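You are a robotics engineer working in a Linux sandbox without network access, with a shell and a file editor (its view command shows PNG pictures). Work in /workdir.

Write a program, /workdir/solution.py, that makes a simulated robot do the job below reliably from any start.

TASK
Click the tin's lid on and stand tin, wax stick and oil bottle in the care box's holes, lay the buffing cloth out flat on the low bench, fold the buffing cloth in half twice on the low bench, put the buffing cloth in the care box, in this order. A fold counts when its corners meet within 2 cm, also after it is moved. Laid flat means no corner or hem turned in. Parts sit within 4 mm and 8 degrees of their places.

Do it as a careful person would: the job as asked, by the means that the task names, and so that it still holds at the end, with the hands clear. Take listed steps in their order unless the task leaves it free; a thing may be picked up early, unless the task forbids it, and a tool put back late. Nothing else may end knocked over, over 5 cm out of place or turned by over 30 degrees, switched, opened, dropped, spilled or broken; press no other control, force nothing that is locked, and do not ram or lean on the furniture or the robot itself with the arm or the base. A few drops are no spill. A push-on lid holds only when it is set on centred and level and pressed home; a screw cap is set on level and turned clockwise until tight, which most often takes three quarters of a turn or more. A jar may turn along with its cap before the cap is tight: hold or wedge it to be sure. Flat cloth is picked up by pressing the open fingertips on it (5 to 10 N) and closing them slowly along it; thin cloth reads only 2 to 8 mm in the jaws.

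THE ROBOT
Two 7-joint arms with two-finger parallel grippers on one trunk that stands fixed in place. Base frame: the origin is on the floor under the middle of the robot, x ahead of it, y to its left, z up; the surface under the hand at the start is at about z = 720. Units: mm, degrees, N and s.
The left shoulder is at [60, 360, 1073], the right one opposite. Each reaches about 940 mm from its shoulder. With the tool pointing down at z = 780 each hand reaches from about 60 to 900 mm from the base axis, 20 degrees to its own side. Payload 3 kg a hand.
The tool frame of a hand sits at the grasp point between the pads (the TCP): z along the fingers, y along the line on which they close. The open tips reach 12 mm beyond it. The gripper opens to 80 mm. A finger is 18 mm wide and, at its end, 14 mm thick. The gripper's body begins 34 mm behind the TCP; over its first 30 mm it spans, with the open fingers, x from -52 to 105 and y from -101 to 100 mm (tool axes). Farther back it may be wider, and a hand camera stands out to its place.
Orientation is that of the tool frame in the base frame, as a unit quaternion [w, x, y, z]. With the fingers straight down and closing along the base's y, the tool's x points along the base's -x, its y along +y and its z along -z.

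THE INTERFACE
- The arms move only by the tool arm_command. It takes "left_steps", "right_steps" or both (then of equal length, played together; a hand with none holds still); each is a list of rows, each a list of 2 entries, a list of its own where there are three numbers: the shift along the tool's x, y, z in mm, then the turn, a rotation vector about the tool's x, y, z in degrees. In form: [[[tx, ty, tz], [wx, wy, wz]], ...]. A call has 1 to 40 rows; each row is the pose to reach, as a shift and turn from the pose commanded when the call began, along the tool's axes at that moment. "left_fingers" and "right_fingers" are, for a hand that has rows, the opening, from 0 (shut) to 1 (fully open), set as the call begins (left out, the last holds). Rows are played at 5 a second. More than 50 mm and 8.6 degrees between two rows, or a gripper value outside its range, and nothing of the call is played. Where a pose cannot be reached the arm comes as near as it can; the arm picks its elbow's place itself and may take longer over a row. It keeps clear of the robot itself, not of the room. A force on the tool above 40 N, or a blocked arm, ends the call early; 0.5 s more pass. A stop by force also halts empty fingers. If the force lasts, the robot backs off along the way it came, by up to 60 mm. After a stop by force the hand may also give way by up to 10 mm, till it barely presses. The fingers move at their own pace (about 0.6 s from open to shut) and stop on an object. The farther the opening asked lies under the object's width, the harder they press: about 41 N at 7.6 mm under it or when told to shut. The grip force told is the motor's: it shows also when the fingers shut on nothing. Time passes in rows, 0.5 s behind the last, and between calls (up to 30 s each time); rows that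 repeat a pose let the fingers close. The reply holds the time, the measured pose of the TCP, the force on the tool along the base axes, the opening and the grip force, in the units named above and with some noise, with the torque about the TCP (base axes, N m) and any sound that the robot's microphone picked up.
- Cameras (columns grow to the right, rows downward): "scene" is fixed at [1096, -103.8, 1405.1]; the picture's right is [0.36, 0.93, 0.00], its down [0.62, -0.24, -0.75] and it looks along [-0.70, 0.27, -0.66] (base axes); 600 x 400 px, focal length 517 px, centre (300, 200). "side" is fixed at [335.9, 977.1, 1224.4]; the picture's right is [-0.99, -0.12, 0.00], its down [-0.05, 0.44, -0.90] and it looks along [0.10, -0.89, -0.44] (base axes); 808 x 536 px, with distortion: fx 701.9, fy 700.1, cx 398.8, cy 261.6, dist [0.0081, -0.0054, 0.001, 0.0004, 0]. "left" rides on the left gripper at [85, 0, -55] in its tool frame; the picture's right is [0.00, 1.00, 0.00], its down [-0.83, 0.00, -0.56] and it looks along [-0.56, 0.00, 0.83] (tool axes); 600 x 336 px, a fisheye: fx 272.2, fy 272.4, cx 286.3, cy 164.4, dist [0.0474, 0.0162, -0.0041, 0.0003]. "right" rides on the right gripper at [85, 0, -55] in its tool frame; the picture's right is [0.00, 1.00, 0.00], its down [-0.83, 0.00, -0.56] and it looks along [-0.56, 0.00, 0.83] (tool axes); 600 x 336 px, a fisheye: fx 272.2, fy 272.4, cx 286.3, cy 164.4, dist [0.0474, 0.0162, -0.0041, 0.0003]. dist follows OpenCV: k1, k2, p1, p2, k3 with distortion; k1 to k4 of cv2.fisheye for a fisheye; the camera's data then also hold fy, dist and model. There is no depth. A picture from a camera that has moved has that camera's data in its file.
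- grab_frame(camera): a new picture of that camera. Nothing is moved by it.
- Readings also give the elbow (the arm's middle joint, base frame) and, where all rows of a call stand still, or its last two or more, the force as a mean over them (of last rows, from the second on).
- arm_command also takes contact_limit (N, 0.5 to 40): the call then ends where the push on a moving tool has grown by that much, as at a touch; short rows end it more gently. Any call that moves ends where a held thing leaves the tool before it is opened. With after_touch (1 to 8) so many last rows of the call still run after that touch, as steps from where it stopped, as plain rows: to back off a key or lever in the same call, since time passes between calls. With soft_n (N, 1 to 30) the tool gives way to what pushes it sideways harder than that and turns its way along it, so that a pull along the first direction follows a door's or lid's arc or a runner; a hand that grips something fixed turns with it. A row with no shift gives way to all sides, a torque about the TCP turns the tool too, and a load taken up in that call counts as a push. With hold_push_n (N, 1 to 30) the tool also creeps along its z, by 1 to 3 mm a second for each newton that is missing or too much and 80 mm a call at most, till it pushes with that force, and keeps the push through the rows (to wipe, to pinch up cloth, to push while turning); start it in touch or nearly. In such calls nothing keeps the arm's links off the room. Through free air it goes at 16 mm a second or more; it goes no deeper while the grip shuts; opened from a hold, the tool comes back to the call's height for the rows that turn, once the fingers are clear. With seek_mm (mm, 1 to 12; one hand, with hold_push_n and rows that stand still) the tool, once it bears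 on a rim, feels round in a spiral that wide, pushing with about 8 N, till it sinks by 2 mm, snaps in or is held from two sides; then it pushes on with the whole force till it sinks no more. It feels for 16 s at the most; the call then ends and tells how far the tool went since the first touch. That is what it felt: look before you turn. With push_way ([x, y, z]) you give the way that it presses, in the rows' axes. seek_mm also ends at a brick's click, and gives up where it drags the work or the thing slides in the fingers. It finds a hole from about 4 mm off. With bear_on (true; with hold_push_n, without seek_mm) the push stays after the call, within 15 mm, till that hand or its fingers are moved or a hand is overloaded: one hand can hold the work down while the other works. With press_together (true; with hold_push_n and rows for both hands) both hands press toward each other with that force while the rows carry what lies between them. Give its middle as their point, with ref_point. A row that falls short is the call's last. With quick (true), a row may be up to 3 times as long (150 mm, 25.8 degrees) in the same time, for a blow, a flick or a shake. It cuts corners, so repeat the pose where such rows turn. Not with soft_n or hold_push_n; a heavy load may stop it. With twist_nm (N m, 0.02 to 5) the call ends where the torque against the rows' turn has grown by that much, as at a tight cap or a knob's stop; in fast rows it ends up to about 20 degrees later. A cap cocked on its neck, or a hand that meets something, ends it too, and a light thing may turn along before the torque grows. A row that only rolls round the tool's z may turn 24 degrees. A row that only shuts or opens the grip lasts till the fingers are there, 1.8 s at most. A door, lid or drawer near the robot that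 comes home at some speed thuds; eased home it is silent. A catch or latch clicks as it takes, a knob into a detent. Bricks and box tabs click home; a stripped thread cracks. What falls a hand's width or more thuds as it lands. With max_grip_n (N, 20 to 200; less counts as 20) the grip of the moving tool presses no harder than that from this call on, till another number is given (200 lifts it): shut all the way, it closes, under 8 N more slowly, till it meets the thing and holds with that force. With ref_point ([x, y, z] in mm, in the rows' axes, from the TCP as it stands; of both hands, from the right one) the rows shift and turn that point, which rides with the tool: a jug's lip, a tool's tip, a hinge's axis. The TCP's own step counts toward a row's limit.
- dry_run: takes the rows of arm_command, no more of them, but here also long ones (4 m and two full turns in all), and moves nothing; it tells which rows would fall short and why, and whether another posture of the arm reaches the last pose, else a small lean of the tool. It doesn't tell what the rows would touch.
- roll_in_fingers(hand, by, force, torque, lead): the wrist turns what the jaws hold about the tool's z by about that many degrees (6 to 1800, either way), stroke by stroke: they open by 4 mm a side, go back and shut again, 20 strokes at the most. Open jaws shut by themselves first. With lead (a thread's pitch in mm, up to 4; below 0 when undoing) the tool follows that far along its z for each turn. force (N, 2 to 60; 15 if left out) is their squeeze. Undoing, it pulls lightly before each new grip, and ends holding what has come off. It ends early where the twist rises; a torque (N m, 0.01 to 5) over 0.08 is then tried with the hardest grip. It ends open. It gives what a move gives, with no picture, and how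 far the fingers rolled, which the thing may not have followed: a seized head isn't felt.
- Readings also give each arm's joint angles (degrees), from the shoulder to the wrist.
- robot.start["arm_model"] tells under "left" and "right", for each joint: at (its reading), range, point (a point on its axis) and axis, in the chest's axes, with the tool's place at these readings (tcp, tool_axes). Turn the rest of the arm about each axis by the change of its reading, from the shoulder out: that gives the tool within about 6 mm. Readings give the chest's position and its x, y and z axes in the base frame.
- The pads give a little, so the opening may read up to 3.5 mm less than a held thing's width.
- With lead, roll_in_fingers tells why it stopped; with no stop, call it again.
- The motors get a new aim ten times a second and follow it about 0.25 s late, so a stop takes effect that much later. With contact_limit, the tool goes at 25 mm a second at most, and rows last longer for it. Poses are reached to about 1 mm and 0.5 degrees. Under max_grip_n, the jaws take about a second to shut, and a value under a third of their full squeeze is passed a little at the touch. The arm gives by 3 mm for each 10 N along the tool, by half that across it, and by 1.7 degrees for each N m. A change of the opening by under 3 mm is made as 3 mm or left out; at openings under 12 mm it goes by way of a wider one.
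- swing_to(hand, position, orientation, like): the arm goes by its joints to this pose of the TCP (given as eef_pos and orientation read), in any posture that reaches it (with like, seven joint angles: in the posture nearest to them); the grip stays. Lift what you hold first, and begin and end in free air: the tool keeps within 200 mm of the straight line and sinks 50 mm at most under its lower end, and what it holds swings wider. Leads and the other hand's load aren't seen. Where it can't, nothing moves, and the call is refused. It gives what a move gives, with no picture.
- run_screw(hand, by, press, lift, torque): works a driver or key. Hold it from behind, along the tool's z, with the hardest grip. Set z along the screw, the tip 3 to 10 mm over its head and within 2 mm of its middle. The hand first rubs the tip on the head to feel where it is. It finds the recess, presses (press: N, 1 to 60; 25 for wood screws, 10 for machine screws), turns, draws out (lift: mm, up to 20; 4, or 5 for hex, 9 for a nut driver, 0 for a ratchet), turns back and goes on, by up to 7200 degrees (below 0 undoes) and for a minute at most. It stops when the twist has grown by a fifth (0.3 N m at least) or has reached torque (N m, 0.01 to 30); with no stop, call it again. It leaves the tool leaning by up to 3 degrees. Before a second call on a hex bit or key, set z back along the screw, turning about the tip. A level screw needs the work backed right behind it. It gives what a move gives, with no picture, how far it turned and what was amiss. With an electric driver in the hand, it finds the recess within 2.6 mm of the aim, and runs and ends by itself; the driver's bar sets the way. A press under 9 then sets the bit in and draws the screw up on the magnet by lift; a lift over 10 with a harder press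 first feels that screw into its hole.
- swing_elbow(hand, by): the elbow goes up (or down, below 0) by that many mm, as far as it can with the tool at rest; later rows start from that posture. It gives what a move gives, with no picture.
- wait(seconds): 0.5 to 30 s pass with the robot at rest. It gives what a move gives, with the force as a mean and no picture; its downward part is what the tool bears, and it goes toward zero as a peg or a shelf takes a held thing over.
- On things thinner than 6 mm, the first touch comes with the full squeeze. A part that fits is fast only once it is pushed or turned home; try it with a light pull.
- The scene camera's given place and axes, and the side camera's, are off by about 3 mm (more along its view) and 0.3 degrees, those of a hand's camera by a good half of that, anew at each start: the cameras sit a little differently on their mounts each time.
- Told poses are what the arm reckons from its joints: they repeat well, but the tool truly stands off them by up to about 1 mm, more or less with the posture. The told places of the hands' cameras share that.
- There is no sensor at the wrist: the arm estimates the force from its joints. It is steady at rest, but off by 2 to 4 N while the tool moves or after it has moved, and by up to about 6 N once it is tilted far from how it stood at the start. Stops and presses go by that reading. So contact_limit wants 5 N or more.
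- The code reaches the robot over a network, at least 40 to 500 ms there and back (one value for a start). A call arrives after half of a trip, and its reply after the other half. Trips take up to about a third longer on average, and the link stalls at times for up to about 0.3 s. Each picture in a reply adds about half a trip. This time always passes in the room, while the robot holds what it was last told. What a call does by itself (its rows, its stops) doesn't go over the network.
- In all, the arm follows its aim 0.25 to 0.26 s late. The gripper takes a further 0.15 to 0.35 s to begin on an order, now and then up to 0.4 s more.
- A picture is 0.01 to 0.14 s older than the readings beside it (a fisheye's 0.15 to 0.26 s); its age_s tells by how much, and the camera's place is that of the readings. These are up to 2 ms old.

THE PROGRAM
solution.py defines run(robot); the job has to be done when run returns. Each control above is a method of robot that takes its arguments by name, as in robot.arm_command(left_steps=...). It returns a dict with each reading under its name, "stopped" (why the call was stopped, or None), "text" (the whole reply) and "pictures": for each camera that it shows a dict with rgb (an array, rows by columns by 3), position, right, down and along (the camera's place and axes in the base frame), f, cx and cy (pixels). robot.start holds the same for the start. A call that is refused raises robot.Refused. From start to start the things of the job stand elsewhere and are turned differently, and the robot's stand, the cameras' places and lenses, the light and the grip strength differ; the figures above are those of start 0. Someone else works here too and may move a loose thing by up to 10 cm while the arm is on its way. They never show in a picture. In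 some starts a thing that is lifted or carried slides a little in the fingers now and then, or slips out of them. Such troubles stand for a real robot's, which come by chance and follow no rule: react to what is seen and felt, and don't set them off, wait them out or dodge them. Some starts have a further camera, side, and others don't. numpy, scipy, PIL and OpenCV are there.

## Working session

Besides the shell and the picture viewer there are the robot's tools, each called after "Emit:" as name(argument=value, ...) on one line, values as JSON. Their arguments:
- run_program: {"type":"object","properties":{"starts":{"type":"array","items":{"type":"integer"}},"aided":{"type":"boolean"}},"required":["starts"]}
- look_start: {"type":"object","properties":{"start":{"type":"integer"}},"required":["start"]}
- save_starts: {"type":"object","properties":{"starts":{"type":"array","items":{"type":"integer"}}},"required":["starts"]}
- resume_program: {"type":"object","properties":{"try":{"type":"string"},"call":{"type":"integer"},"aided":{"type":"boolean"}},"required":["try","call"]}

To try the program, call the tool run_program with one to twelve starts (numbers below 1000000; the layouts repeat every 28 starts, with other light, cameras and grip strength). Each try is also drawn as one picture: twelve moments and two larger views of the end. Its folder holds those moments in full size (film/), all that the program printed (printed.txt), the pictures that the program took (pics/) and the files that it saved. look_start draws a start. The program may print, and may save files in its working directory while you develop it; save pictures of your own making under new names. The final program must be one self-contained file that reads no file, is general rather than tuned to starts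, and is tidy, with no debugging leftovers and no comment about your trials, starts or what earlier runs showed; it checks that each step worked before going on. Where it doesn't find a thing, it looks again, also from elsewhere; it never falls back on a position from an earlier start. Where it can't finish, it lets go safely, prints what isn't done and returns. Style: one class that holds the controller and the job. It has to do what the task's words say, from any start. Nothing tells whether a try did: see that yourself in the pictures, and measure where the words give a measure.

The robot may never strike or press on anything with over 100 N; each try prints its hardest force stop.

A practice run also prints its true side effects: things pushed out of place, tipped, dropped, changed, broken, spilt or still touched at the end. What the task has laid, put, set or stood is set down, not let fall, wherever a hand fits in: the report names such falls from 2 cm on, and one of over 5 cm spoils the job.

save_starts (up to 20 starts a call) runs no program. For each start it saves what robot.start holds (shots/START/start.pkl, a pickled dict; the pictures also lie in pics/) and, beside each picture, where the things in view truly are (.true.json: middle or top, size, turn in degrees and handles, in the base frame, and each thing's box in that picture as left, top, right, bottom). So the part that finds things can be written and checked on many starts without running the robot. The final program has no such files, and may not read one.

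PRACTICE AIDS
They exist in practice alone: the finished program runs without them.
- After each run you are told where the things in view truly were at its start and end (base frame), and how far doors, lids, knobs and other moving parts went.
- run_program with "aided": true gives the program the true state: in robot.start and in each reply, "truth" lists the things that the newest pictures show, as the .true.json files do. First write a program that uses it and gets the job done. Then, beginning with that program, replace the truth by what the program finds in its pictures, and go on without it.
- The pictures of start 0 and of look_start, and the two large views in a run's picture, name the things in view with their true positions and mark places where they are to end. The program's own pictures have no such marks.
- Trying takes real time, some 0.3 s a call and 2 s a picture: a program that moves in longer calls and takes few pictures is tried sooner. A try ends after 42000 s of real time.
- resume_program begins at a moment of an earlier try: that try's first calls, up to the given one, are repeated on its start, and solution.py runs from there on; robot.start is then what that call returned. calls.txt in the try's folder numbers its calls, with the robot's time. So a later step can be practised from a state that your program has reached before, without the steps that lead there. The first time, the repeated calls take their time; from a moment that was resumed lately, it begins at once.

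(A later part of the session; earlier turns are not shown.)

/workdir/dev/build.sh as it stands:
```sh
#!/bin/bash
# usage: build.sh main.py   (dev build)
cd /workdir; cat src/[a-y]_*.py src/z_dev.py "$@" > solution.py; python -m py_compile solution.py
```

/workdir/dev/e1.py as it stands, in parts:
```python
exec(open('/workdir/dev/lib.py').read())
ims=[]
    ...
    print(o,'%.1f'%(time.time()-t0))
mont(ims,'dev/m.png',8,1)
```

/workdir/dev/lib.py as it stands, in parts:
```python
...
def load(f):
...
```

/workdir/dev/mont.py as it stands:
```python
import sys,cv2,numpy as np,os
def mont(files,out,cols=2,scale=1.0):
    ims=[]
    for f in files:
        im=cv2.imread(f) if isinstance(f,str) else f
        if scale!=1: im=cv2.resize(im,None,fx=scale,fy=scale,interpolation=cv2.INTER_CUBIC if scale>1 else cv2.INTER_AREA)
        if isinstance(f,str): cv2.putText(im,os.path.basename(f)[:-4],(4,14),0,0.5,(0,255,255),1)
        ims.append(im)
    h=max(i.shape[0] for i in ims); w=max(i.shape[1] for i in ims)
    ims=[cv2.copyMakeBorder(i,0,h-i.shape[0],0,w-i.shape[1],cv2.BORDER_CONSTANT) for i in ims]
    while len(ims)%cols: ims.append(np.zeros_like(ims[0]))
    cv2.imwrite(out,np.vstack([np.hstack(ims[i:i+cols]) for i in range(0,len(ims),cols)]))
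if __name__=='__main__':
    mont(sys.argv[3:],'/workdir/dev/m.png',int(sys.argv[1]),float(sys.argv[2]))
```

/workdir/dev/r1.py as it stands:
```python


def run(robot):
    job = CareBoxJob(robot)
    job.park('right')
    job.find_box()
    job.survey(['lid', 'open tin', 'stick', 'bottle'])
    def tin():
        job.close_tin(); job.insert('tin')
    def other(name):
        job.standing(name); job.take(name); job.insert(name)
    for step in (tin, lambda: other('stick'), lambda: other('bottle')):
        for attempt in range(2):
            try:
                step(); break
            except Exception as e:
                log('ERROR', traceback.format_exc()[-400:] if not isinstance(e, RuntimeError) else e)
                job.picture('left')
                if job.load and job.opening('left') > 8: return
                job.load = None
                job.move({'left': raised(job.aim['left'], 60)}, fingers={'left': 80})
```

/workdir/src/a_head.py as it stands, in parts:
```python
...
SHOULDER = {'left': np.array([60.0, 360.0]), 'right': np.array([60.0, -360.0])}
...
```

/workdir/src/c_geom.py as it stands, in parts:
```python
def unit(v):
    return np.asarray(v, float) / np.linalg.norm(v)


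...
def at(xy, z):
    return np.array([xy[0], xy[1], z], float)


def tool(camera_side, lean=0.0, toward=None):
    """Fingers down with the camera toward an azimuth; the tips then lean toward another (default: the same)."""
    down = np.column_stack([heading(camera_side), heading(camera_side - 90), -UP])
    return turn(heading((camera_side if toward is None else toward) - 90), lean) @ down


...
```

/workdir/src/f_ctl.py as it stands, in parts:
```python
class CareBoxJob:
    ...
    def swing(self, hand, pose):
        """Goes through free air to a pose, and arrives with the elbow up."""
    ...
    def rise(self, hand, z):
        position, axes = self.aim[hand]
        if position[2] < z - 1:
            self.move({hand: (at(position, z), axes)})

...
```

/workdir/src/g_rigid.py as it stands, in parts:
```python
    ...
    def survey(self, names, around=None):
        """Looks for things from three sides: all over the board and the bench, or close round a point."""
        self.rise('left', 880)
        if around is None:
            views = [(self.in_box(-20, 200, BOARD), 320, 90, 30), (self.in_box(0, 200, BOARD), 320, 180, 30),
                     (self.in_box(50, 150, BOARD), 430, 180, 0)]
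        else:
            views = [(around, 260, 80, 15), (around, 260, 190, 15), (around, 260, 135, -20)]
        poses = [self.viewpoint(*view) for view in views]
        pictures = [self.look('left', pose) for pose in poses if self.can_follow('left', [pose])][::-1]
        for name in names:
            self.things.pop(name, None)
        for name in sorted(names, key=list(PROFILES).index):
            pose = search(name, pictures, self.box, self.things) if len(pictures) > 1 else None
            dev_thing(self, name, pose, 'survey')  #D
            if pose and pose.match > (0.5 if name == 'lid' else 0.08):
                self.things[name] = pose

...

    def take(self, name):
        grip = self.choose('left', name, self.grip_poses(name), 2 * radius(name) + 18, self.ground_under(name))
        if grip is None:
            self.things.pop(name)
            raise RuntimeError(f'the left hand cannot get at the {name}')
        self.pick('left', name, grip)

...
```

```bash
cd /workdir; python - <<'E'
s=open('src/f_ctl.py').read()
s+='''
    def unwind(self, hand):
        """Brings an arm whose elbow has wandered back into a plain posture."""
        joints = self.reading[hand + '_joint angles']
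        if max(abs(joints[2]), abs(joints[4])) > 45:
            self.rise(hand, 950)
            position, axes = self.aim[hand]
            away = SHOULDER[hand] + 520 * unit(position[:2] - SHOULDER[hand])
            self.swing(hand, (at(away, 1000), tool(150 if hand == 'left' else 240)))
'''
open('src/f_ctl.py','w').write(s)
s=open('src/g_rigid.py').read()
s=s.replace("        self.rise('left', 880)\n        if around","        self.rise('left', 880)\n        self.unwind('left')\n        if around")
s=s.replace("(around, 260, 135, -20)]","(around, 280, 135, -10)]")
s=s.replace("    def take(self, name):\n","    def take(self, name):\n        self.unwind('left')\n")
open('src/g_rigid.py','w').write(s)
E
dev/build.sh dev/r1.py; python dev/fake2.py 3 23 22 20 7
```

```text
ERROR an arm fell short
  #42 l t=75.4 rt=1 n=2  at [317. 227. 930.] err [ 0. -0.  0.] 0.0 F [0. 0. 0.] op 80.0 J [20, -32, 10, 172, 7, 43, 27]  
  #44 l t=79.7 rt=1 n=18  at [323. 239. 901.] err [ 0. -0.  0.] 0.0 F [0. 0. 0.] op 80.0 J [30, -22, 1, 170, -26, 43, -48]  
  #46 l t=84.7 rt=1 n=20  at [317. 233. 901.] err [ 0. -0.  0.] 0.0 F [0. 0. 0.] op 80.0 J [23, -18, -1, 165, 12, 50, 22]  
  #48 l t=88.5 rt=2 n=14  at [372. 184. 907.] err [ 0. -0. -0.] 0.0 F [0. 0. 0.] op 80.0 J [29, 10, 5, 133, -9, 81, -6]  
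    survey stick [322. 234. 730.] tilt 90 az -172 match 0.90 err [0. 0. 0.] true tilt 90
  #49 dry left [309. 232. 738.] side 188 FAIL ['row 2 13 1 [  87.  -32.  -77.  174. -110.   39.  119.]']
ERROR an arm fell short
short left 5 [314. 228. 868.] [ 20. -18.  10. 174.   5.  27.  29.]
3 t 208 {'stick': [10, 116, 774], 'bottle': [72, 116, 789], 'tin': [-65, 116, 761]} dry fails 6
23 t 187 {'stick': [10, 116, 774], 'bottle': [72, 116, 789], 'tin': [-65, 116, 761]} dry fails 4
22 t 158 {'stick': [10, 116, 774], 'bottle': [72, 116, 789], 'tin': [-65, 116, 761]} dry fails 2
short left 46 [307. 194. 897.] [ 67. -35. -50. 174. -90.  30.  92.]
20 t 89 {'stick': [-180, 222, 862], 'bottle': [100, 218, 783], 'tin': [-66, 116, 761]} dry fails 0
7 t 137 {'stick': [10, 116, 774], 'bottle': [72, 116, 789], 'tin': [-65, 116, 761]} dry fails 1
```

Emit:
run_program(starts=[28,30,31,32,33,35,47,48,51], aided=true)

```text
start 28: the program ran to its end; ended at 185 s after 131 calls; force stops 0; side effects: none; picture: runs/008_start28/film.png
truly, at the start (base frame, mm): polish tin middle [378.0, 172.0, 754.0], turned -50.0 degrees; wax stick middle [545.0, 138.0, 768.0], turned -82.0 degrees; oil bottle middle [600.0, 138.0, 783.0], turned -90.0 degrees; polish lid middle [488.0, 138.0, 743.0], turned -90.0 degrees; buffing cloth middle [473.0, 325.0, 741.0], its own corners [[433.0, 428.0, 721.0], [475.0, 312.0, 721.0], [546.0, 234.0, 721.0], [396.0, 324.0, 721.0]], 22% lying open; low bench top [633.0, 340.0, 720.0], turned -90.0 degrees; care box top [500.0, -119.0, 743.0], turned -90.0 degrees; care box middle [500.0, -80.0, 757.0], turned -90.0 degrees; care kit board middle [500.0, -30.0, 735.0], turned -90.0 degrees; folded orange t-shirt middle [520.0,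 811.0, 749.0], turned -89.0 degrees
truly, at the end (base frame, mm): polish tin middle [434.0, 36.0, 760.0], turned -159.0 degrees; wax stick middle [509.0, 36.0, 774.0], turned -90.0 degrees; oil bottle middle [571.0, 35.0, 789.0], turned -90.0 degrees; polish lid middle [434.0, 36.0, 775.0], turned -105.0 degrees; buffing cloth middle [473.0, 325.0, 741.0], its own corners [[433.0, 428.0, 721.0], [475.0, 312.0, 721.0], [546.0, 234.0, 721.0], [396.0, 324.0, 721.0]], 22% lying open; low bench top [633.0, 340.0, 720.0], turned -90.0 degrees; care box top [500.0, -119.0, 743.0], turned -90.0 degrees; care box middle [500.0, -80.0, 757.0], turned -90.0 degrees; care kit board middle [500.0, -30.0, 735.0], turned -90.0 degrees
truly, parts that move: first castor wheel turns from 0 (shut) to 360 (open) degrees: -0 at the start, -0 to -0 on the way, -0 at the end; first castor fork turns from 0 (shut) to 360 (open) degrees: 0 at the start, 0 to 0 on the way, 0 at the end

start 30: the program ran to its end; ended at 192 s after 110 calls; force stops 1, the hardest at 42 N; side effects: none; picture: runs/008_start30/film.png
truly, at the start (base frame, mm): polish tin middle [387.0, 305.0, 747.0], turned 119.0 degrees; wax stick middle [545.0, 238.0, 768.0], turned -82.0 degrees; oil bottle middle [600.0, 238.0, 783.0], turned -90.0 degrees; polish lid middle [488.0, 238.0, 743.0], turned -90.0 degrees; buffing cloth middle [499.0, 516.0, 742.0], its own corners [[466.0, 627.0, 721.0], [498.0, 487.0, 721.0], [589.0, 458.0, 774.0], [418.0, 545.0, 721.0]], 18% lying open; low bench top [633.0, 440.0, 720.0], turned -90.0 degrees; care box top [500.0, -19.0, 743.0], turned -90.0 degrees; care box middle [500.0, 20.0, 757.0], turned -90.0 degrees; care kit board middle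 [500.0, 70.0, 735.0], turned -90.0 degrees
truly, at the end (base frame, mm): polish tin middle [435.0, 136.0, 760.0], turned 77.0 degrees; wax stick middle [511.0, 135.0, 774.0], turned -90.0 degrees; oil bottle middle [572.0, 135.0, 789.0], turned -90.0 degrees; polish lid middle [435.0, 136.0, 775.0], turned -106.0 degrees; buffing cloth middle [499.0, 516.0, 742.0], its own corners [[466.0, 627.0, 721.0], [498.0, 487.0, 721.0], [589.0, 458.0, 774.0], [418.0, 545.0, 721.0]], 18% lying open; low bench top [633.0, 440.0, 720.0], turned -90.0 degrees; care box top [500.0, -19.0, 743.0], turned -90.0 degrees; care box middle [500.0, 20.0, 757.0], turned -90.0 degrees; care kit board middle [500.0, 70.0, 735.0], turned -90.0 degrees
truly, parts that move: first castor wheel turns from 0 (shut) to 360 (open) degrees: -0 at the start, -0 to -0 on the way, -0 at the end; first castor fork turns from 0 (shut) to 360 (open) degrees: 0 at the start, 0 to 0 on the way, 0 at the end

start 31: the program crashed; ended at 103 s after 64 calls; force stops 1, the hardest at 41 N; side effects: none; picture: runs/008_start31/film.png
truly, at the start (base frame, mm): polish tin middle [410.0, 188.0, 754.0], turned -90.0 degrees; wax stick middle [322.0, 234.0, 730.0], turned 25.0 degrees; oil bottle middle [600.0, 188.0, 783.0], turned -90.0 degrees; polish lid middle [488.0, 188.0, 743.0], turned -90.0 degrees; buffing cloth middle [558.0, 426.0, 739.0], its own corners [[560.0, 554.0, 735.0], [554.0, 419.0, 721.0], [558.0, 301.0, 721.0], [495.0, 477.0, 721.0]], 27% lying open; low bench top [633.0, 390.0, 720.0], turned -90.0 degrees; care box top [500.0, -69.0, 743.0], turned -90.0 degrees; care box middle [500.0, -30.0, 757.0], turned -90.0 degrees; care kit board middle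 [500.0, 20.0, 735.0], turned -90.0 degrees
truly, at the end (base frame, mm): polish tin middle [411.0, 187.0, 754.0], turned -89.0 degrees; wax stick middle [322.0, 234.0, 730.0], turned 25.0 degrees; oil bottle middle [600.0, 188.0, 783.0], turned -90.0 degrees; polish lid middle [435.0, 85.0, 764.0], turned -110.0 degrees; buffing cloth middle [558.0, 426.0, 739.0], its own corners [[560.0, 554.0, 735.0], [554.0, 419.0, 721.0], [558.0, 301.0, 721.0], [495.0, 477.0, 721.0]], 27% lying open; low bench top [633.0, 390.0, 720.0], turned -90.0 degrees; care box top [500.0, -69.0, 743.0], turned -90.0 degrees; care kit board middle [500.0, 20.0, 735.0], turned -90.0 degrees; care box middle [500.0, -30.0, 757.0], turned -90.0 degrees
Traceback (most recent call last):
  File "solution.py", line 829, in run
    step(); break
    ~~~~^^
  File "solution.py", line 826, in <lambda>
    for step in (tin, lambda: other('stick'), lambda: other('bottle')):
                              ~~~~~^^^^^^^^^
  File "solution.py", line 825, in other
    job.standing(name); job.take(name); job.insert(name)
    ~~~~~~~~~~~~^^^^^^
  File "solution.py", line 714, in standing
    self.stand_up(name)
    ~~~~~~~~~~~~~^^^^^^
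  File "solution.py", line 699, in stand_up
    self.pick(hand, name, grip)
    ~~~~~~~~~^^^^^^^^^^^^^^^^^^
  File "solution.py", line 613, in pick
    self.move({hand: (at(grip[0], max(hover[0][2], 865)), grip[1])}, {hand: hover}, rest=2, fingers={hand: 80})
    ~~~~~~~~~^^^^^^^^^^^^^^^^^^^^^^^^^^^^^^^^^^^^^^^^^^^^^^^^^^^^^^^^^^^^^^^^^^^^^^^^^^^^^^^^^^^^^^^^^^^^^^^^^^
  File "solution.py", line 435, in move
    return self.play({hand: path[1:] + path[-1:] * rest for hand, path in paths.items()}, fingers, **options)
           ~~~~~~~~~^^^^^^^^^^^^^^^^^^^^^^^^^^^^^^^^^^^^^^^^^^^^^^^^^^^^^^^^^^^^^^^^^^^^^^^^^^^^^^^^^^^^^^^^^
  File "solution.py", line 424, in play
    raise RuntimeError(stopped or 'an arm fell short')
RuntimeError: an arm fell short

During handling of the above exception, another exception occurred:

Traceback (most recent call last):
  File "solution.py", line 835, in run
    job.move({'left': raised(job.aim['left'], 60)}, fingers={'left': 80})
    ~~~~~~~~^^^^^^^^^^^^^^^^^^^^^^^^^^^^^^^^^^^^^^^^^^^^^^^^^^^^^^^^^^^^^
  File "solution.py", line 435, in move
    return self.play({hand: path[1:] + path[-1:] * rest for hand, path in paths.items()}, fingers, **options)
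           ~~~~~~~~~^^^^^^^^^^^^^^^^^^^^^^^^^^^^^^^^^^^^^^^^^^^^^^^^^^^^^^^^^^^^^^^^^^^^^^^^^^^^^^^^^^^^^^^^^
  File "solution.py", line 424, in play
    raise RuntimeError(stopped or 'an arm fell short')
RuntimeError: an arm fell short

start 32: the program ran to its end; ended at 248 s after 155 calls; force stops 1, the hardest at 41 N; side effects: none; picture: runs/008_start32/film.png
truly, at the start (base frame, mm): polish tin middle [343.0, 223.0, 746.0], turned 2.0 degrees; wax stick middle [495.0, 138.0, 768.0], turned -82.0 degrees; oil bottle middle [550.0, 138.0, 783.0], turned -90.0 degrees; polish lid middle [438.0, 138.0, 743.0], turned -90.0 degrees; buffing cloth middle [469.0, 338.0, 743.0], its own corners [[430.0, 453.0, 723.0], [473.0, 330.0, 721.0], [519.0, 229.0, 721.0], [374.0, 350.0, 722.0]], 25% lying open; low bench top [583.0, 340.0, 720.0], turned -90.0 degrees; care box top [450.0, -119.0, 743.0], turned -90.0 degrees; care box middle [450.0, -80.0, 757.0], turned -90.0 degrees; care kit board middle [450.0, -30.0, 735.0], turned -90.0 degrees
truly, at the end (base frame, mm): polish tin middle [384.0, 36.0, 760.0], turned 25.0 degrees; wax stick middle [460.0, 35.0, 774.0], turned -90.0 degrees; oil bottle middle [521.0, 35.0, 789.0], turned -94.0 degrees; polish lid middle [384.0, 36.0, 775.0], turned -108.0 degrees; buffing cloth middle [469.0, 338.0, 743.0], its own corners [[430.0, 453.0, 723.0], [473.0, 330.0, 721.0], [519.0, 229.0, 721.0], [374.0, 350.0, 722.0]], 25% lying open; low bench top [583.0, 340.0, 720.0], turned -90.0 degrees; care box top [450.0, -119.0, 743.0], turned -90.0 degrees; care box middle [450.0, -80.0, 757.0], turned -90.0 degrees; care kit board middle [450.0, -30.0, 735.0], turned -90.0 degrees
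truly, parts that move: first castor wheel turns from 0 (shut) to 360 (open) degrees: -0 at the start, -0 to -0 on the way, -0 at the end; first castor fork turns from 0 (shut) to 360 (open) degrees: 0 at the start, 0 to 0 on the way, 0 at the end

start 33: the program ran to its end; ended at 113 s after 84 calls; force stops 0; side effects: none; picture: runs/008_start33/film.png
truly, at the start (base frame, mm): polish tin middle [360.0, 38.0, 754.0], turned -90.0 degrees; wax stick middle [495.0, 38.0, 768.0], turned -82.0 degrees; oil bottle middle [550.0, 38.0, 783.0], turned -90.0 degrees; polish lid middle [438.0, 38.0, 743.0], turned -90.0 degrees; buffing cloth middle [526.0, 285.0, 745.0], its own corners [[498.0, 404.0, 721.0], [531.0, 267.0, 721.0], [600.0, 194.0, 723.0], [431.0, 279.0, 721.0]], 19% lying open; low bench top [582.0, 240.0, 720.0], turned -90.0 degrees; care box top [450.0, -219.0, 743.0], turned -90.0 degrees; care box middle [450.0, -180.0, 757.0], turned -90.0 degrees; care kit board middle [450.0, -130.0, 735.0], turned -90.0 degrees; folded orange t-shirt middle [470.0, 711.0, 749.0], turned -89.0 degrees; folded orange t-shirt middle [476.0, 703.0, 729.0], turned -91.0 degrees
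truly, at the end (base frame, mm): polish tin middle [387.0, -64.0, 760.0], turned -107.0 degrees; wax stick middle [461.0, -64.0, 774.0], turned -90.0 degrees; oil bottle middle [522.0, -64.0, 789.0], turned -90.0 degrees; polish lid middle [387.0, -64.0, 775.0], turned -108.0 degrees; buffing cloth middle [526.0, 285.0, 745.0], its own corners [[498.0, 404.0, 721.0], [531.0, 267.0, 721.0], [600.0, 194.0, 723.0], [431.0, 279.0, 721.0]], 19% lying open; low bench top [582.0, 240.0, 720.0], turned -90.0 degrees; care box top [450.0, -219.0, 743.0], turned -90.0 degrees; care box middle [450.0, -180.0, 757.0], turned -90.0 degrees; care kit board middle [450.0, -130.0, 735.0], turned -90.0 degrees

start 35: the program ran to its end; ended at 96 s after 66 calls; force stops 0; side effects: care lid is still touched; picture: runs/008_start35/film.png
truly, at the start (base frame, mm): polish tin middle [398.0, 155.0, 747.0], turned 7.0 degrees; wax stick middle [419.0, 90.0, 768.0], turned -20.0 degrees; oil bottle middle [600.0, 88.0, 783.0], turned -90.0 degrees; polish lid middle [488.0, 88.0, 743.0], turned -90.0 degrees; buffing cloth middle [583.0, 351.0, 745.0], its own corners [[543.0, 446.0, 721.0], [597.0, 345.0, 721.0], [693.0, 234.0, 721.0], [533.0, 332.0, 735.0]], 17% lying open; low bench top [633.0, 290.0, 720.0], turned -90.0 degrees; care box top [500.0, -169.0, 743.0], turned -90.0 degrees; care box middle [500.0, -130.0, 757.0], turned -90.0 degrees; care kit board middle [500.0, -80.0, 735.0], turned -90.0 degrees; folded orange t-shirt middle [520.0, 761.0, 749.0], turned -89.0 degrees; folded orange t-shirt middle [526.0, 753.0, 729.0], turned -91.0 degrees
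truly, at the end (base frame, mm): polish tin middle [309.0, 295.0, 737.0], turned 128.0 degrees; wax stick middle [419.0, 90.0, 768.0], turned -20.0 degrees; oil bottle middle [600.0, 88.0, 783.0], turned -90.0 degrees; polish lid middle [489.0, 89.0, 743.0], turned -90.0 degrees; buffing cloth middle [583.0, 351.0, 745.0], its own corners [[543.0, 446.0, 721.0], [597.0, 345.0, 721.0], [693.0, 234.0, 721.0], [533.0, 332.0, 735.0]], 17% lying open; low bench top [633.0, 290.0, 720.0], turned -90.0 degrees; care box top [500.0, -169.0, 743.0], turned -90.0 degrees; care kit board middle [500.0, -80.0, 735.0], turned -90.0 degrees; care box middle [500.0, -130.0, 757.0], turned -90.0 degrees

start 47: the program ran to its end; ended at 62 s after 36 calls; force stops 0; side effects: care tin is still touched; picture: runs/008_start47/film.png
truly, at the start (base frame, mm): polish tin middle [299.0, 132.0, 747.0], turned -172.0 degrees; wax stick middle [495.0, 88.0, 768.0], turned -82.0 degrees; oil bottle middle [550.0, 88.0, 783.0], turned -90.0 degrees; polish lid middle [438.0, 88.0, 743.0], turned -90.0 degrees; buffing cloth middle [525.0, 334.0, 744.0], its own corners [[478.0, 438.0, 726.0], [525.0, 327.0, 721.0], [554.0, 222.0, 721.0], [426.0, 328.0, 721.0]], 23% lying open; low bench top [583.0, 290.0, 720.0], turned -90.0 degrees; care box top [450.0, -169.0, 743.0], turned -90.0 degrees; care box middle [450.0, -130.0, 757.0], turned -90.0 degrees; care kit board middle [450.0, -80.0, 735.0], turned -90.0 degrees
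truly, at the end (base frame, mm): polish tin middle [487.0, 80.0, 869.0], turned 123.0 degrees; wax stick middle [495.0, 88.0, 768.0], turned -82.0 degrees; oil bottle middle [550.0, 88.0, 783.0], turned -90.0 degrees; polish lid middle [438.0, 88.0, 743.0], turned -90.0 degrees; buffing cloth middle [525.0, 334.0, 744.0], its own corners [[478.0, 438.0, 726.0], [525.0, 327.0, 721.0], [554.0, 222.0, 721.0], [426.0, 328.0, 721.0]], 23% lying open; low bench top [583.0, 290.0, 720.0], turned -90.0 degrees; care box top [450.0, -169.0, 743.0], turned -90.0 degrees; care kit board middle [450.0, -80.0, 735.0], turned -90.0 degrees; care box middle [450.0, -130.0, 757.0], turned -90.0 degrees

start 48: the program ran to its end; ended at 95 s after 67 calls; force stops 0; side effects: care stick is still touched; picture: runs/008_start48/film.png
truly, at the start (base frame, mm): polish tin middle [410.0, 188.0, 754.0], turned -90.0 degrees; wax stick middle [320.0, 192.0, 730.0], turned -139.0 degrees; oil bottle middle [600.0, 188.0, 783.0], turned -90.0 degrees; polish lid middle [488.0, 188.0, 743.0], turned -90.0 degrees; buffing cloth middle [559.0, 348.0, 743.0], its own corners [[529.0, 470.0, 727.0], [572.0, 335.0, 721.0], [631.0, 250.0, 766.0], [504.0, 351.0, 721.0]], 19% lying open; low bench top [633.0, 390.0, 720.0], turned -90.0 degrees; care box top [500.0, -69.0, 743.0], turned -90.0 degrees; care box middle [500.0, -30.0, 757.0], turned -90.0 degrees; care kit board middle [500.0, 20.0, 735.0], turned -90.0 degrees
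truly, at the end (base frame, mm): polish tin middle [434.0, 86.0, 760.0], turned -108.0 degrees; wax stick middle [506.0, 199.0, 886.0], turned -99.0 degrees; oil bottle middle [600.0, 188.0, 783.0], turned -90.0 degrees; polish lid middle [434.0, 86.0, 775.0], turned -108.0 degrees; buffing cloth middle [559.0, 348.0, 743.0], its own corners [[529.0, 470.0, 727.0], [572.0, 335.0, 721.0], [631.0, 250.0, 766.0], [504.0, 351.0, 721.0]], 19% lying open; low bench top [633.0, 390.0, 720.0], turned -90.0 degrees; care box top [500.0, -69.0, 743.0], turned -90.0 degrees; care kit board middle [500.0, 20.0, 735.0], turned -90.0 degrees; care box middle [500.0, -30.0, 757.0], turned -90.0 degrees

start 51: the program ran to its end; ended at 224 s after 139 calls; force stops 0; side effects: none; picture: runs/008_start51/film.png
truly, at the start (base frame, mm): polish tin middle [284.0, 206.0, 746.0], turned 63.0 degrees; wax stick middle [495.0, 138.0, 768.0], turned -82.0 degrees; oil bottle middle [550.0, 138.0, 783.0], turned -90.0 degrees; polish lid middle [438.0, 138.0, 743.0], turned -90.0 degrees; buffing cloth middle [525.0, 361.0, 740.0], its own corners [[498.0, 438.0, 721.0], [536.0, 347.0, 721.0], [567.0, 214.0, 721.0], [465.0, 430.0, 721.0]], 24% lying open; low bench top [583.0, 340.0, 720.0], turned -90.0 degrees; care box top [450.0, -119.0, 743.0], turned -90.0 degrees; care box middle [450.0, -80.0, 757.0], turned -90.0 degrees; care kit board middle [450.0, -30.0, 735.0], turned -90.0 degrees
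truly, at the end (base frame, mm): polish tin middle [384.0, 36.0, 760.0], turned -65.0 degrees; wax stick middle [461.0, 36.0, 774.0], turned -91.0 degrees; oil bottle middle [522.0, 35.0, 789.0], turned -91.0 degrees; polish lid middle [384.0, 36.0, 775.0], turned -109.0 degrees; buffing cloth middle [525.0, 361.0, 740.0], its own corners [[498.0, 438.0, 721.0], [536.0, 347.0, 721.0], [567.0, 214.0, 721.0], [465.0, 430.0, 721.0]], 24% lying open; low bench top [583.0, 340.0, 720.0], turned -90.0 degrees; care box top [450.0, -119.0, 743.0], turned -90.0 degrees; care box middle [450.0, -80.0, 757.0], turned -90.0 degrees; care kit board middle [450.0, -30.0, 735.0], turned -90.0 degrees
truly, parts that move: first castor wheel turns from 0 (shut) to 360 (open) degrees: -0 at the start, -0 to -0 on the way, -0 at the end; first castor fork turns from 0 (shut) to 360 (open) degrees: 0 at the start, 0 to 0 on the way, 0 at the end
```

```bash
cd /workdir; for s in 28 30 31 32 33 35 47 48 51; do echo "== $s"; grep -h "^box\|lid touch\|lid pressed\|lid forced\|insert \|seek\|ERROR" runs/008_start$s/log.txt | grep -v picture| cut -c1-230; done; grep -B1 -A7 "lid touch" runs/008_start30/log.txt | cut -c1-260
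```

```text
== 28
box [499.8 -81.2   0. ] -0.1 camera [0.7 1.2] contrast 0.46
   lid touch [0.3 0.1 3.4]
   lid pressed [ 1.4 -0.8  0.8] eard: snap
   insert tin [-0.   0.1  1. ]
   insert stick [-0.1 -0.4 -0.2]
ERROR the stick is no longer in its place
   insert stick [ 0.3  0.1 -0. ]
   insert bottle [ 0.2 -0.1 -0.1]
== 30
box [501.5  18.7   0. ] 0.2 camera [-0.6  0.2] contrast 0.52
   lid touch [ 0.6 -0.8  3.6]
   lid pressed [ 1.7 -0.8  2.3] , 1.0]]
   lid forced [ 3.6 -1.4  2.2] so far: 1, the hardest at 42 N
   insert tin [0.2 0.1 2.2]
   insert stick [ 0.4 -0.4 -0. ]
   insert bottle [ 0.2 -0.3 -0.1]
== 31
box [500.7 -30.4   0. ] 0.4 camera [ 0.8 -0.8] contrast 0.46
   lid touch [0.3 0.2 9.3]
   lid pressed [ 0.7 -0.3  5.3] , 1.0]]
   lid forced [ 0.8 -0.6  5. ] so far: 1, the hardest at 41 N
   insert tin [ 0.3 -0.5 -2.6]
ERROR an arm fell short
== 32
box [449.6 -81.1   0. ] -0.0 camera [ 0.4 -1.1] contrast 0.38
   lid touch [0.2 0.4 3.6]
   lid pressed [ 2.1 -0.4  2.4] 
   lid forced [ 3.6 -0.1  2.3] so far: 1, the hardest at 41 N
   insert tin [0.4 0.4 2.4]
   insert stick [-0.4 -0.3  2.1]
ERROR the stick is no longer in its place
   insert stick [ 0.9 -0.5  0. ]
   insert bottle [-0.2  0.   1.4]
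== 33
box [ 449.5 -178.8    0. ] -0.0 camera [0.2 1.5] contrast 0.42
   lid touch [ 0.1 -1.1  3.3]
   lid pressed [ 0.6 -1.3  1.5] 
   insert tin [ 0.3 -0.3 18.3]
  #43 l t=60.9 rt=180 n=3 hold_p,seek_m at [388. -64. 784.] err [  3.4  -0.1 -16.6] 0.7 F [-4.  1.  2.] op 53.9 J [16, 35, 33, 126, -39, 30, 16] stopped in row 3 (left hand): it sank and bears again, or is held from two sides; the
   seek tin [ 3.7 -0.4  1.7] d in row 3 (left hand): it sank and bears again, or is held from two sides; the commanded pose is now the measured one
   insert stick [0.4 0.2 0.2]
   insert bottle [ 0.5 -0.1 -0.2]
== 35
box [ 500.6 -128.7    0. ] 0.1 camera [-0.1 -1.1] contrast 0.39
ERROR stopped in row 6 (left hand): the held thing left the tool; the commanded pose is now the measured one
ERROR e 829, in run
== 47
box [ 451.  -129.1    0. ] 0.1 camera [-0.4 -1.4] contrast 0.48
ERROR an arm fell short
== 48
box [499.1 -29.9   0. ] -0.0 camera [-1.8  1.7] contrast 0.50
   lid touch [-0.1 -0.   3.4]
   lid pressed [ 0.9 -0.2  1.6] , 1.0]]
   insert tin [-0.1 -0.6  1.6]
ERROR an arm fell short
== 51
box [449.8 -80.9   0. ] -0.0 camera [2. 2.] contrast 0.52
   lid touch [-0.  -0.   3.3]
   lid pressed [ 2.3 -1.1  1.5] 
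   insert tin [0.  0.4 1.5]
   insert stick [-0.   0.1  0. ]
   insert bottle [ 0.3 -0.1  3.4]
  #62 l t=114.7 rt=268 n=8 contac at [719. 169. 763.] err [ 0.6 -0.8  7.6] 0.4 F [1. 0. 0.] op 53.6 J [15, 49, 1, 92, 0, 39, -43] stopped in row 8 (left hand): the force on the tool changed by as much as was asked; the commanded pose now lies on the row's line
   lid touch [ 0.6 -0.8  3.6]
  #63 picture left close_tin t[718, 170, 737]/0 l[718, 170, 753]/0 s[545, 238, 768]/0 b[600, 238, 783]/0
  #64 l t=117.6 rt=278 n=8 hold_p at [720. 169. 762.] err [ 1.1  0.  -1.3] 0.5 F [-9.  3. 29.] op 53.6 J [15, 50, 1, 92, -1, 38, -43]  {"left joints allow a turn about the tool's z of": [190.0, -190.0], 'heard': 'snap'}
   lid pressed [ 1.7 -0.8  2.3] , 1.0]]
heard: snap
  #65 picture left close_tin t[719, 170, 737]/0 l[719, 170, 752]/0 s[545, 238, 768]/0 b[600, 238, 783]/0
  #66 l t=120.2 rt=286 n=16 contac at [722. 168. 761.] err [ 1.9 -0.6 15.9] 0.0 F [-2. -0.  4.] op 53.6 J [15, 50, 1, 91, -1, 39, -43] stopped in row 6 (left hand): the force on the tool passed its limit at 42 N (the readings are from after the stop); the comm
   lid forced [ 3.6 -1.4  2.2] so far: 1, the hardest at 42 N
```

```bash
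cd /workdir; grep -c "snap" runs/008_*/log.txt | tr '\n' ' '; for s in 28 31 32 33 48 51; do echo == $s; grep -h -B6 -A6 "lid touch" runs/008_start$s/log.txt | grep "confirm\|picture\|heard" | grep -v pressed| sed 's/J \[.*\]  {"left.*0\],//' | cut -c1-150; done; echo; grep -B8 -A2 ERROR runs/008_start28/log.txt | cut -c1-150; echo;  grep -B9 -A1 -m1 ERROR runs/008_start35/log.txt | cut -c1-210; for s in 31 47 48; do echo == $s; grep -B5 -m1 ERROR runs/008_start$s/log.txt | cut -c1-170; done
```

```text
runs/008_start28/log.txt:2 runs/008_start30/log.txt:2 runs/008_start31/log.txt:0 runs/008_start32/log.txt:2 runs/008_start33/log.txt:2 runs/008_start35/log.txt:0 runs/008_start47/log.txt:0 runs/008_start48/log.txt:2 runs/008_start51/log.txt:2 == 28
  #50 picture left close_tin t[716, 72, 737]/0 l[716, 72, 818]/1 s[545, 138, 768]/0 b[600, 138, 783]/0
    confirm open tin [716.2  70.3 737. ] tilt 0 az -107 match 0.53 err [ 0.2 -1.7  0. ] true tilt 0
  #54 picture left close_tin t[716, 72, 737]/0 l[716, 72, 753]/0 s[545, 138, 768]/0 b[600, 138, 783]/0
  #55 l t=87.9 rt=220 n=8 hold_p at [718.  69. 761.] err [ 1.1 -0.9 -2.6] 0.4 F [-10.   4.  30.] op 53.5  'heard': 'snap'}
  #56 picture left close_tin t[717, 71, 737]/0 l[717, 71, 752]/0 s[545, 138, 768]/0 b[600, 138, 783]/0
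  #58 picture left close_tin t[716, 72, 737]/0 l[716, 72, 752]/0 s[545, 138, 768]/0 b[600, 138, 783]/0
== 31
  #28 picture left close_tin t[410, 188, 754]/0 l[411, 186, 834]/0 s[322, 234, 730]/90 b[600, 188, 783]/0
    confirm open tin [410.2 187.8 754. ] tilt 0 az -14 match 0.49 err [ 0.2 -0.2  0. ] true tilt 0
  #32 picture left close_tin t[410, 188, 754]/0 l[412, 187, 776]/3 s[322, 234, 730]/90 b[600, 188, 783]/0
  #34 picture left close_tin t[410, 188, 754]/0 l[412, 186, 773]/11 s[322, 234, 730]/90 b[600, 188, 783]/0
== 32
  #59 picture left close_tin t[697, 71, 737]/0 l[697, 68, 816]/0 s[495, 138, 768]/0 b[550, 138, 783]/0
    confirm open tin [696.2  68.8 737. ] tilt 0 az -115 match 0.50 err [-0.8 -2.2  0. ] true tilt 0
  #63 picture left close_tin t[696, 70, 737]/0 l[696, 70, 753]/0 s[495, 138, 768]/0 b[550, 138, 783]/0
  #64 l t=114.5 rt=277 n=8 hold_p at [698.  68. 761.] err [ 1.9 -0.8 -1.2] 0.3 F [-10.   5.  32.] op 53.6  'heard': 'snap'}
heard: snap
  #65 picture left close_tin t[698, 69, 737]/0 l[698, 69, 752]/0 s[495, 138, 768]/0 b[550, 138, 783]/0
== 33
  #28 picture left close_tin t[360, 38, 754]/0 l[358, 38, 837]/0 s[495, 38, 768]/0 b[550, 38, 783]/0
    confirm open tin [359.2  38.7 754. ] tilt 0 az 170 match 0.57 err [-0.8  0.7  0. ] true tilt 0
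  #32 picture left close_tin t[359, 37, 754]/0 l[359, 37, 770]/0 s[495, 38, 768]/0 b[550, 38, 783]/0
  #33 l t=45.7 rt=111 n=8 hold_p at [360.  37. 778.] err [ 0.5 -0.2 -1.8] 0.3 F [-3.  2. 29.] op 53.9  'heard': 'snap'}
heard: snap
  #34 picture left close_tin t[359, 37, 754]/0 l[359, 37, 769]/0 s[495, 38, 768]/0 b[550, 38, 783]/0
== 48
  #29 picture left close_tin t[410, 188, 754]/0 l[409, 188, 836]/0 s[320, 192, 730]/90 b[600, 188, 783]/0
    confirm open tin [409.1 187.9 754. ] tilt 0 az 123 match 0.54 err [-0.9 -0.1  0. ] true tilt 0
  #33 picture left close_tin t[410, 188, 754]/0 l[410, 188, 770]/0 s[320, 192, 730]/90 b[600, 188, 783]/0
  #34 l t=51.2 rt=126 n=8 hold_p at [410. 188. 778.] err [ 1.  -0.2 -1.8] 0.3 F [-4.  5. 30.] op 53.8  'heard': 'snap'}
heard: snap
  #35 picture left close_tin t[410, 187, 754]/0 l[410, 187, 769]/0 s[320, 192, 730]/90 b[600, 188, 783]/0
== 51
  #87 picture left close_tin t[696, 70, 737]/0 l[696, 70, 817]/0 s[495, 138, 768]/0 b[550, 138, 783]/0
    confirm open tin [695.5  69.3 737. ] tilt 0 az -125 match 0.41 err [-0.5 -0.7  0. ] true tilt 0
  #91 picture left close_tin t[695, 70, 737]/0 l[695, 70, 753]/0 s[495, 138, 768]/0 b[550, 138, 783]/0
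  #92 l t=155.7 rt=361 n=8 hold_p at [698.  68. 761.] err [ 2.3 -1.1 -1.8] 0.5 F [-11.   4.  31.] op 53.6  'heard': 'snap'}
heard: snap
  #93 picture left close_tin t[697, 69, 737]/0 l[697, 69, 752]/0 s[495, 138, 768]/0 b[550, 138, 783]/0

  #81 l t=121.9 rt=312 n=2  at [510.  34. 822.] err [-0.  -0.4  0.5] 0.2 F [-0. -0. -1.] op 19.2 J [3, 30, 32, 124, -28, 33, -125]  {"left joints allo
  #82 l t=124.6 rt=320 n=10 contac at [510.  34. 797.] err [-0.1 -0.4  5.8] 0.2 F [-3.  3. -1.] op 19.2 J [4, 33, 29, 124, -31, 31, -123] stopped in r
   insert stick [-0.1 -0.4 -0.2]
  #83 l t=126.6 rt=325 n=2  at [510.  34. 797.] err [0. 0. 0.] 0.0 F [-3.  3. -1.] op 26.2 J [4, 33, 29, 124, -31, 31, -123]  {"left joints allow a tu
  #84 l t=127.9 rt=328 n=3  at [510.  35. 832.] err [0.4 0.5 0.2] 0.0 F [-1.  1. -1.] op 26.2 J [2, 28, 33, 125, -27, 34, -126]  {"left joints allow a
  #85 l t=129.6 rt=331 n=3  at [510.  35. 867.] err [ 0.4  0.  -0.1] 0.4 F [-2.  1. -0.] op 79.4 J [-1, 24, 36, 126, -24, 37, -128]  {"left joints all
  #86 picture left insert t[435, 36, 760]/0 l[435, 36, 775]/0 s[512, 35, 774]/0 b[600, 138, 783]/0
    confirm stick [510.   34.4 774. ] tilt 0 az 0 match 0.14 err [-2.  -0.6  0. ] true tilt 0
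ERROR the stick is no longer in its place
  #87 picture left run t[435, 36, 760]/0 l[435, 36, 775]/0 s[512, 35, 774]/0 b[600, 138, 783]/0
  #88 l t=131.3 rt=336 n=2  at [510.  35. 928.] err [-0.   0.   0.7] 0.5 F [-1.  3. -2.] op 79.4 J [-5, 16, 41, 125, -16, 44, -133]  {"left joints all

   chose 0 gap 3.0 side 90
   chose 2 gap 8.0 side 145
  #30 l t=54.7 rt=122 n=19  at [398. 160. 819.] err [0.1 0.1 0.5] 0.2 F [-3.  3.  1.] op 80.1 J [-56, 36, 59, 160, -40, 0, -53]  {"left joints allow a turn about the tool's z of": [180.0, -250.0]}
  #31 picture left pick t[398, 155, 747]/32 l[488, 88, 743]/0 s[419, 90, 768]/0 b[600, 88, 783]/0
    confirm open tin [398.9 150.9 745.1] tilt 34 az 98 match 0.48 err [ 0.9 -4.1 -1.9] true tilt 32
  #32 l t=56.9 rt=128 n=4  at [399. 154. 782.] err [ 0.1 -0.1  0.2] 0.2 F [-1.  2. -0.] op 70.0 J [-33, 35, 40, 159, -33, -15, -49]  {"left joints allow a turn about the tool's z of": [210.0, -270.0]}
  #33 l t=58.9 rt=131 n=4 contac at [399. 154. 750.] err [ 0.2 -0.2  0.2] 0.2 F [-3.  4.  1.] op 70.0 J [-25, 40, 32, 157, -30, -19, -52]  {"left joints allow a turn about the tool's z of": [200.0, -270.0]}
  #34 l t=60.7 rt=135 n=3  at [399. 154. 750.] err [-0.1  0.   0. ] 0.0 F [-3.  4.  1.] op 52.5 J [-25, 40, 32, 157, -30, -19, -52]  {"left joints allow a turn about the tool's z of": [200.0, -270.0]}
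  #35 l t=63.1 rt=141 n=21  at [452. 140. 868.] err [-263.5   68.2  111.2] 48.4 F [-2.  2.  2.] op 0.0 J [-59, 31, 72, 153, -33, 11, -34] stopped in row 6 (left hand): the held thing left the tool; the commande
ERROR stopped in row 6 (left hand): the held thing left the tool; the commanded pose is now the measured one
  #36 picture left run t[309, 295, 737]/0 l[488, 88, 743]/0 s[419, 90, 768]/0 b[600, 88, 783]/0
== 31
  #59 picture left survey t[411, 187, 754]/0 l[435, 85, 764]/35 s[322, 234, 730]/90 b[600, 188, 783]/0
    survey stick [320.8 234.2 726.6] tilt 91 az -174 match 0.43 err [-1.2  0.2 -3.4] true tilt 90
   chose 0 gap 3.0 side 186
   chose 23 gap 8.0 side 70
  #62 l t=101.8 rt=247 n=19  at [319. 222. 873.] err [ 11.3 -10.4  78.1] 16.3 F [ 0. -0.  3.] op 79.6 J [64, -24, -44, 174, -67, 32, 78]  {'left hand out of reach, approa
ERROR an arm fell short
== 47
    confirm open tin [304.7 133.2 744.7] tilt 33 az 178 match 0.68 err [ 5.7  1.2 -2.3] true tilt 31
  #32 l t=53.4 rt=122 n=3  at [302. 133. 781.] err [0.3 0.2 0.2] 0.2 F [-1. -0.  2.] op 70.0 J [146, 58, -55, 157, 126, 18, -25]  {"left joints allow a turn about the too
  #33 l t=55.6 rt=128 n=4 contac at [302. 133. 749.] err [ 0.1  0.2 -0.1] 0.2 F [-2. -1.  2.] op 70.0 J [139, 60, -49, 152, 136, 17, -34]  {"left joints allow a turn abou
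  #34 l t=57.8 rt=135 n=3  at [302. 133. 749.] err [0. 0. 0.] 0.1 F [-3. -1.  2.] op 51.4 J [139, 60, -49, 152, 135, 17, -34]  {"left joints allow a turn about the tool's
  #35 l t=61.5 rt=147 n=30  at [488.  76. 869.] err [-177.3   55.   112.3] 61.8 F [-2.  1.  1.] op 51.4 J [44, 30, -4, 107, 164, -33, -192]  {'left hand out of reach, app
ERROR an arm fell short
== 48
  #62 l t=85.9 rt=227 n=3  at [307. 196. 771.] err [-0.6  0.6  1. ] 0.5 F [ 1. -0.  2.] op 37.4 J [-42, -54, 122, 164, 137, 30, -57]  {"left joints allow a turn about the
  #63 l t=87.0 rt=230 n=2  at [308. 195. 770.] err [ 0.6 -0.2 -0.2] 0.3 F [ 0. -0.  1.] op 37.4 J [-42, -54, 122, 164, 139, 30, -58]  {"left joints allow a turn about the
  #64 l t=88.9 rt=234 n=4 contac at [308. 196. 737.] err [ 0.3 -0.1 -0.6] 0.5 F [ 1. -1.  4.] op 37.4 J [-45, -60, 129, 161, 145, 33, -58]  {"left joints allow a turn abo
  #65 l t=90.6 rt=239 n=3  at [308. 196. 737.] err [0.  0.  0.1] 0.2 F [ 2. -1.  4.] op 19.5 J [-45, -60, 129, 161, 145, 33, -58]  {"left joints allow a turn about the to
  #66 l t=95.1 rt=252 n=33  at [496. 202. 897.] err [-275.5  -11.3  117.6] 75.9 F [-0. -2. -3.] op 19.5 J [75, 34, -44, 117, 164, -33, -181]  {'left hand out of reach, ap
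ERROR an arm fell short
```

```bash
cd /workdir; cat > dev/v5.py <<'E'
exec(open('/workdir/dev/lib.py').read())
ims=[]
for f in sys.argv[3:]:
    d=load(f); p=d['pic']; o=p['rgb'][:,:,::-1].copy()
    cs=cv2.findContours(p['clear'].astype(np.uint8),cv2.RETR_LIST,cv2.CHAIN_APPROX_SIMPLE)[0]; cv2.drawContours(o,cs,-1,(0,0,255),1)
    o=o[:,100:480].copy(); cv2.putText(o,f.split('/')[-2][9:]+' '+os.path.basename(f)[1:-4],(3,14),0,0.5,(0,255,255),1); ims.append(o)
mont(ims,'dev/m.png',int(sys.argv[1]),float(sys.argv[2]))
E
python dev/v5.py 4 1.1 runs/008_start31/p028* runs/008_start31/p032* runs/008_start31/p03[6-9]* runs/008_start33/p034* runs/008_start33/p03[5-9]* runs/008_start33/p04*insert* runs/008_start32/p1*insert* ; ls runs/008_start32/p1*insert* runs/008_start33/p0[34]*
```

```text
runs/008_start32/p132_insert.pkl
runs/008_start32/p139_insert.pkl
runs/008_start32/p149_insert.pkl
runs/008_start32/p155_insert.pkl
runs/008_start33/p032_close_tin.pkl
runs/008_start33/p034_close_tin.pkl
runs/008_start33/p036_close_tin.pkl
runs/008_start33/p039_insert.pkl
runs/008_start33/p047_insert.pkl
```

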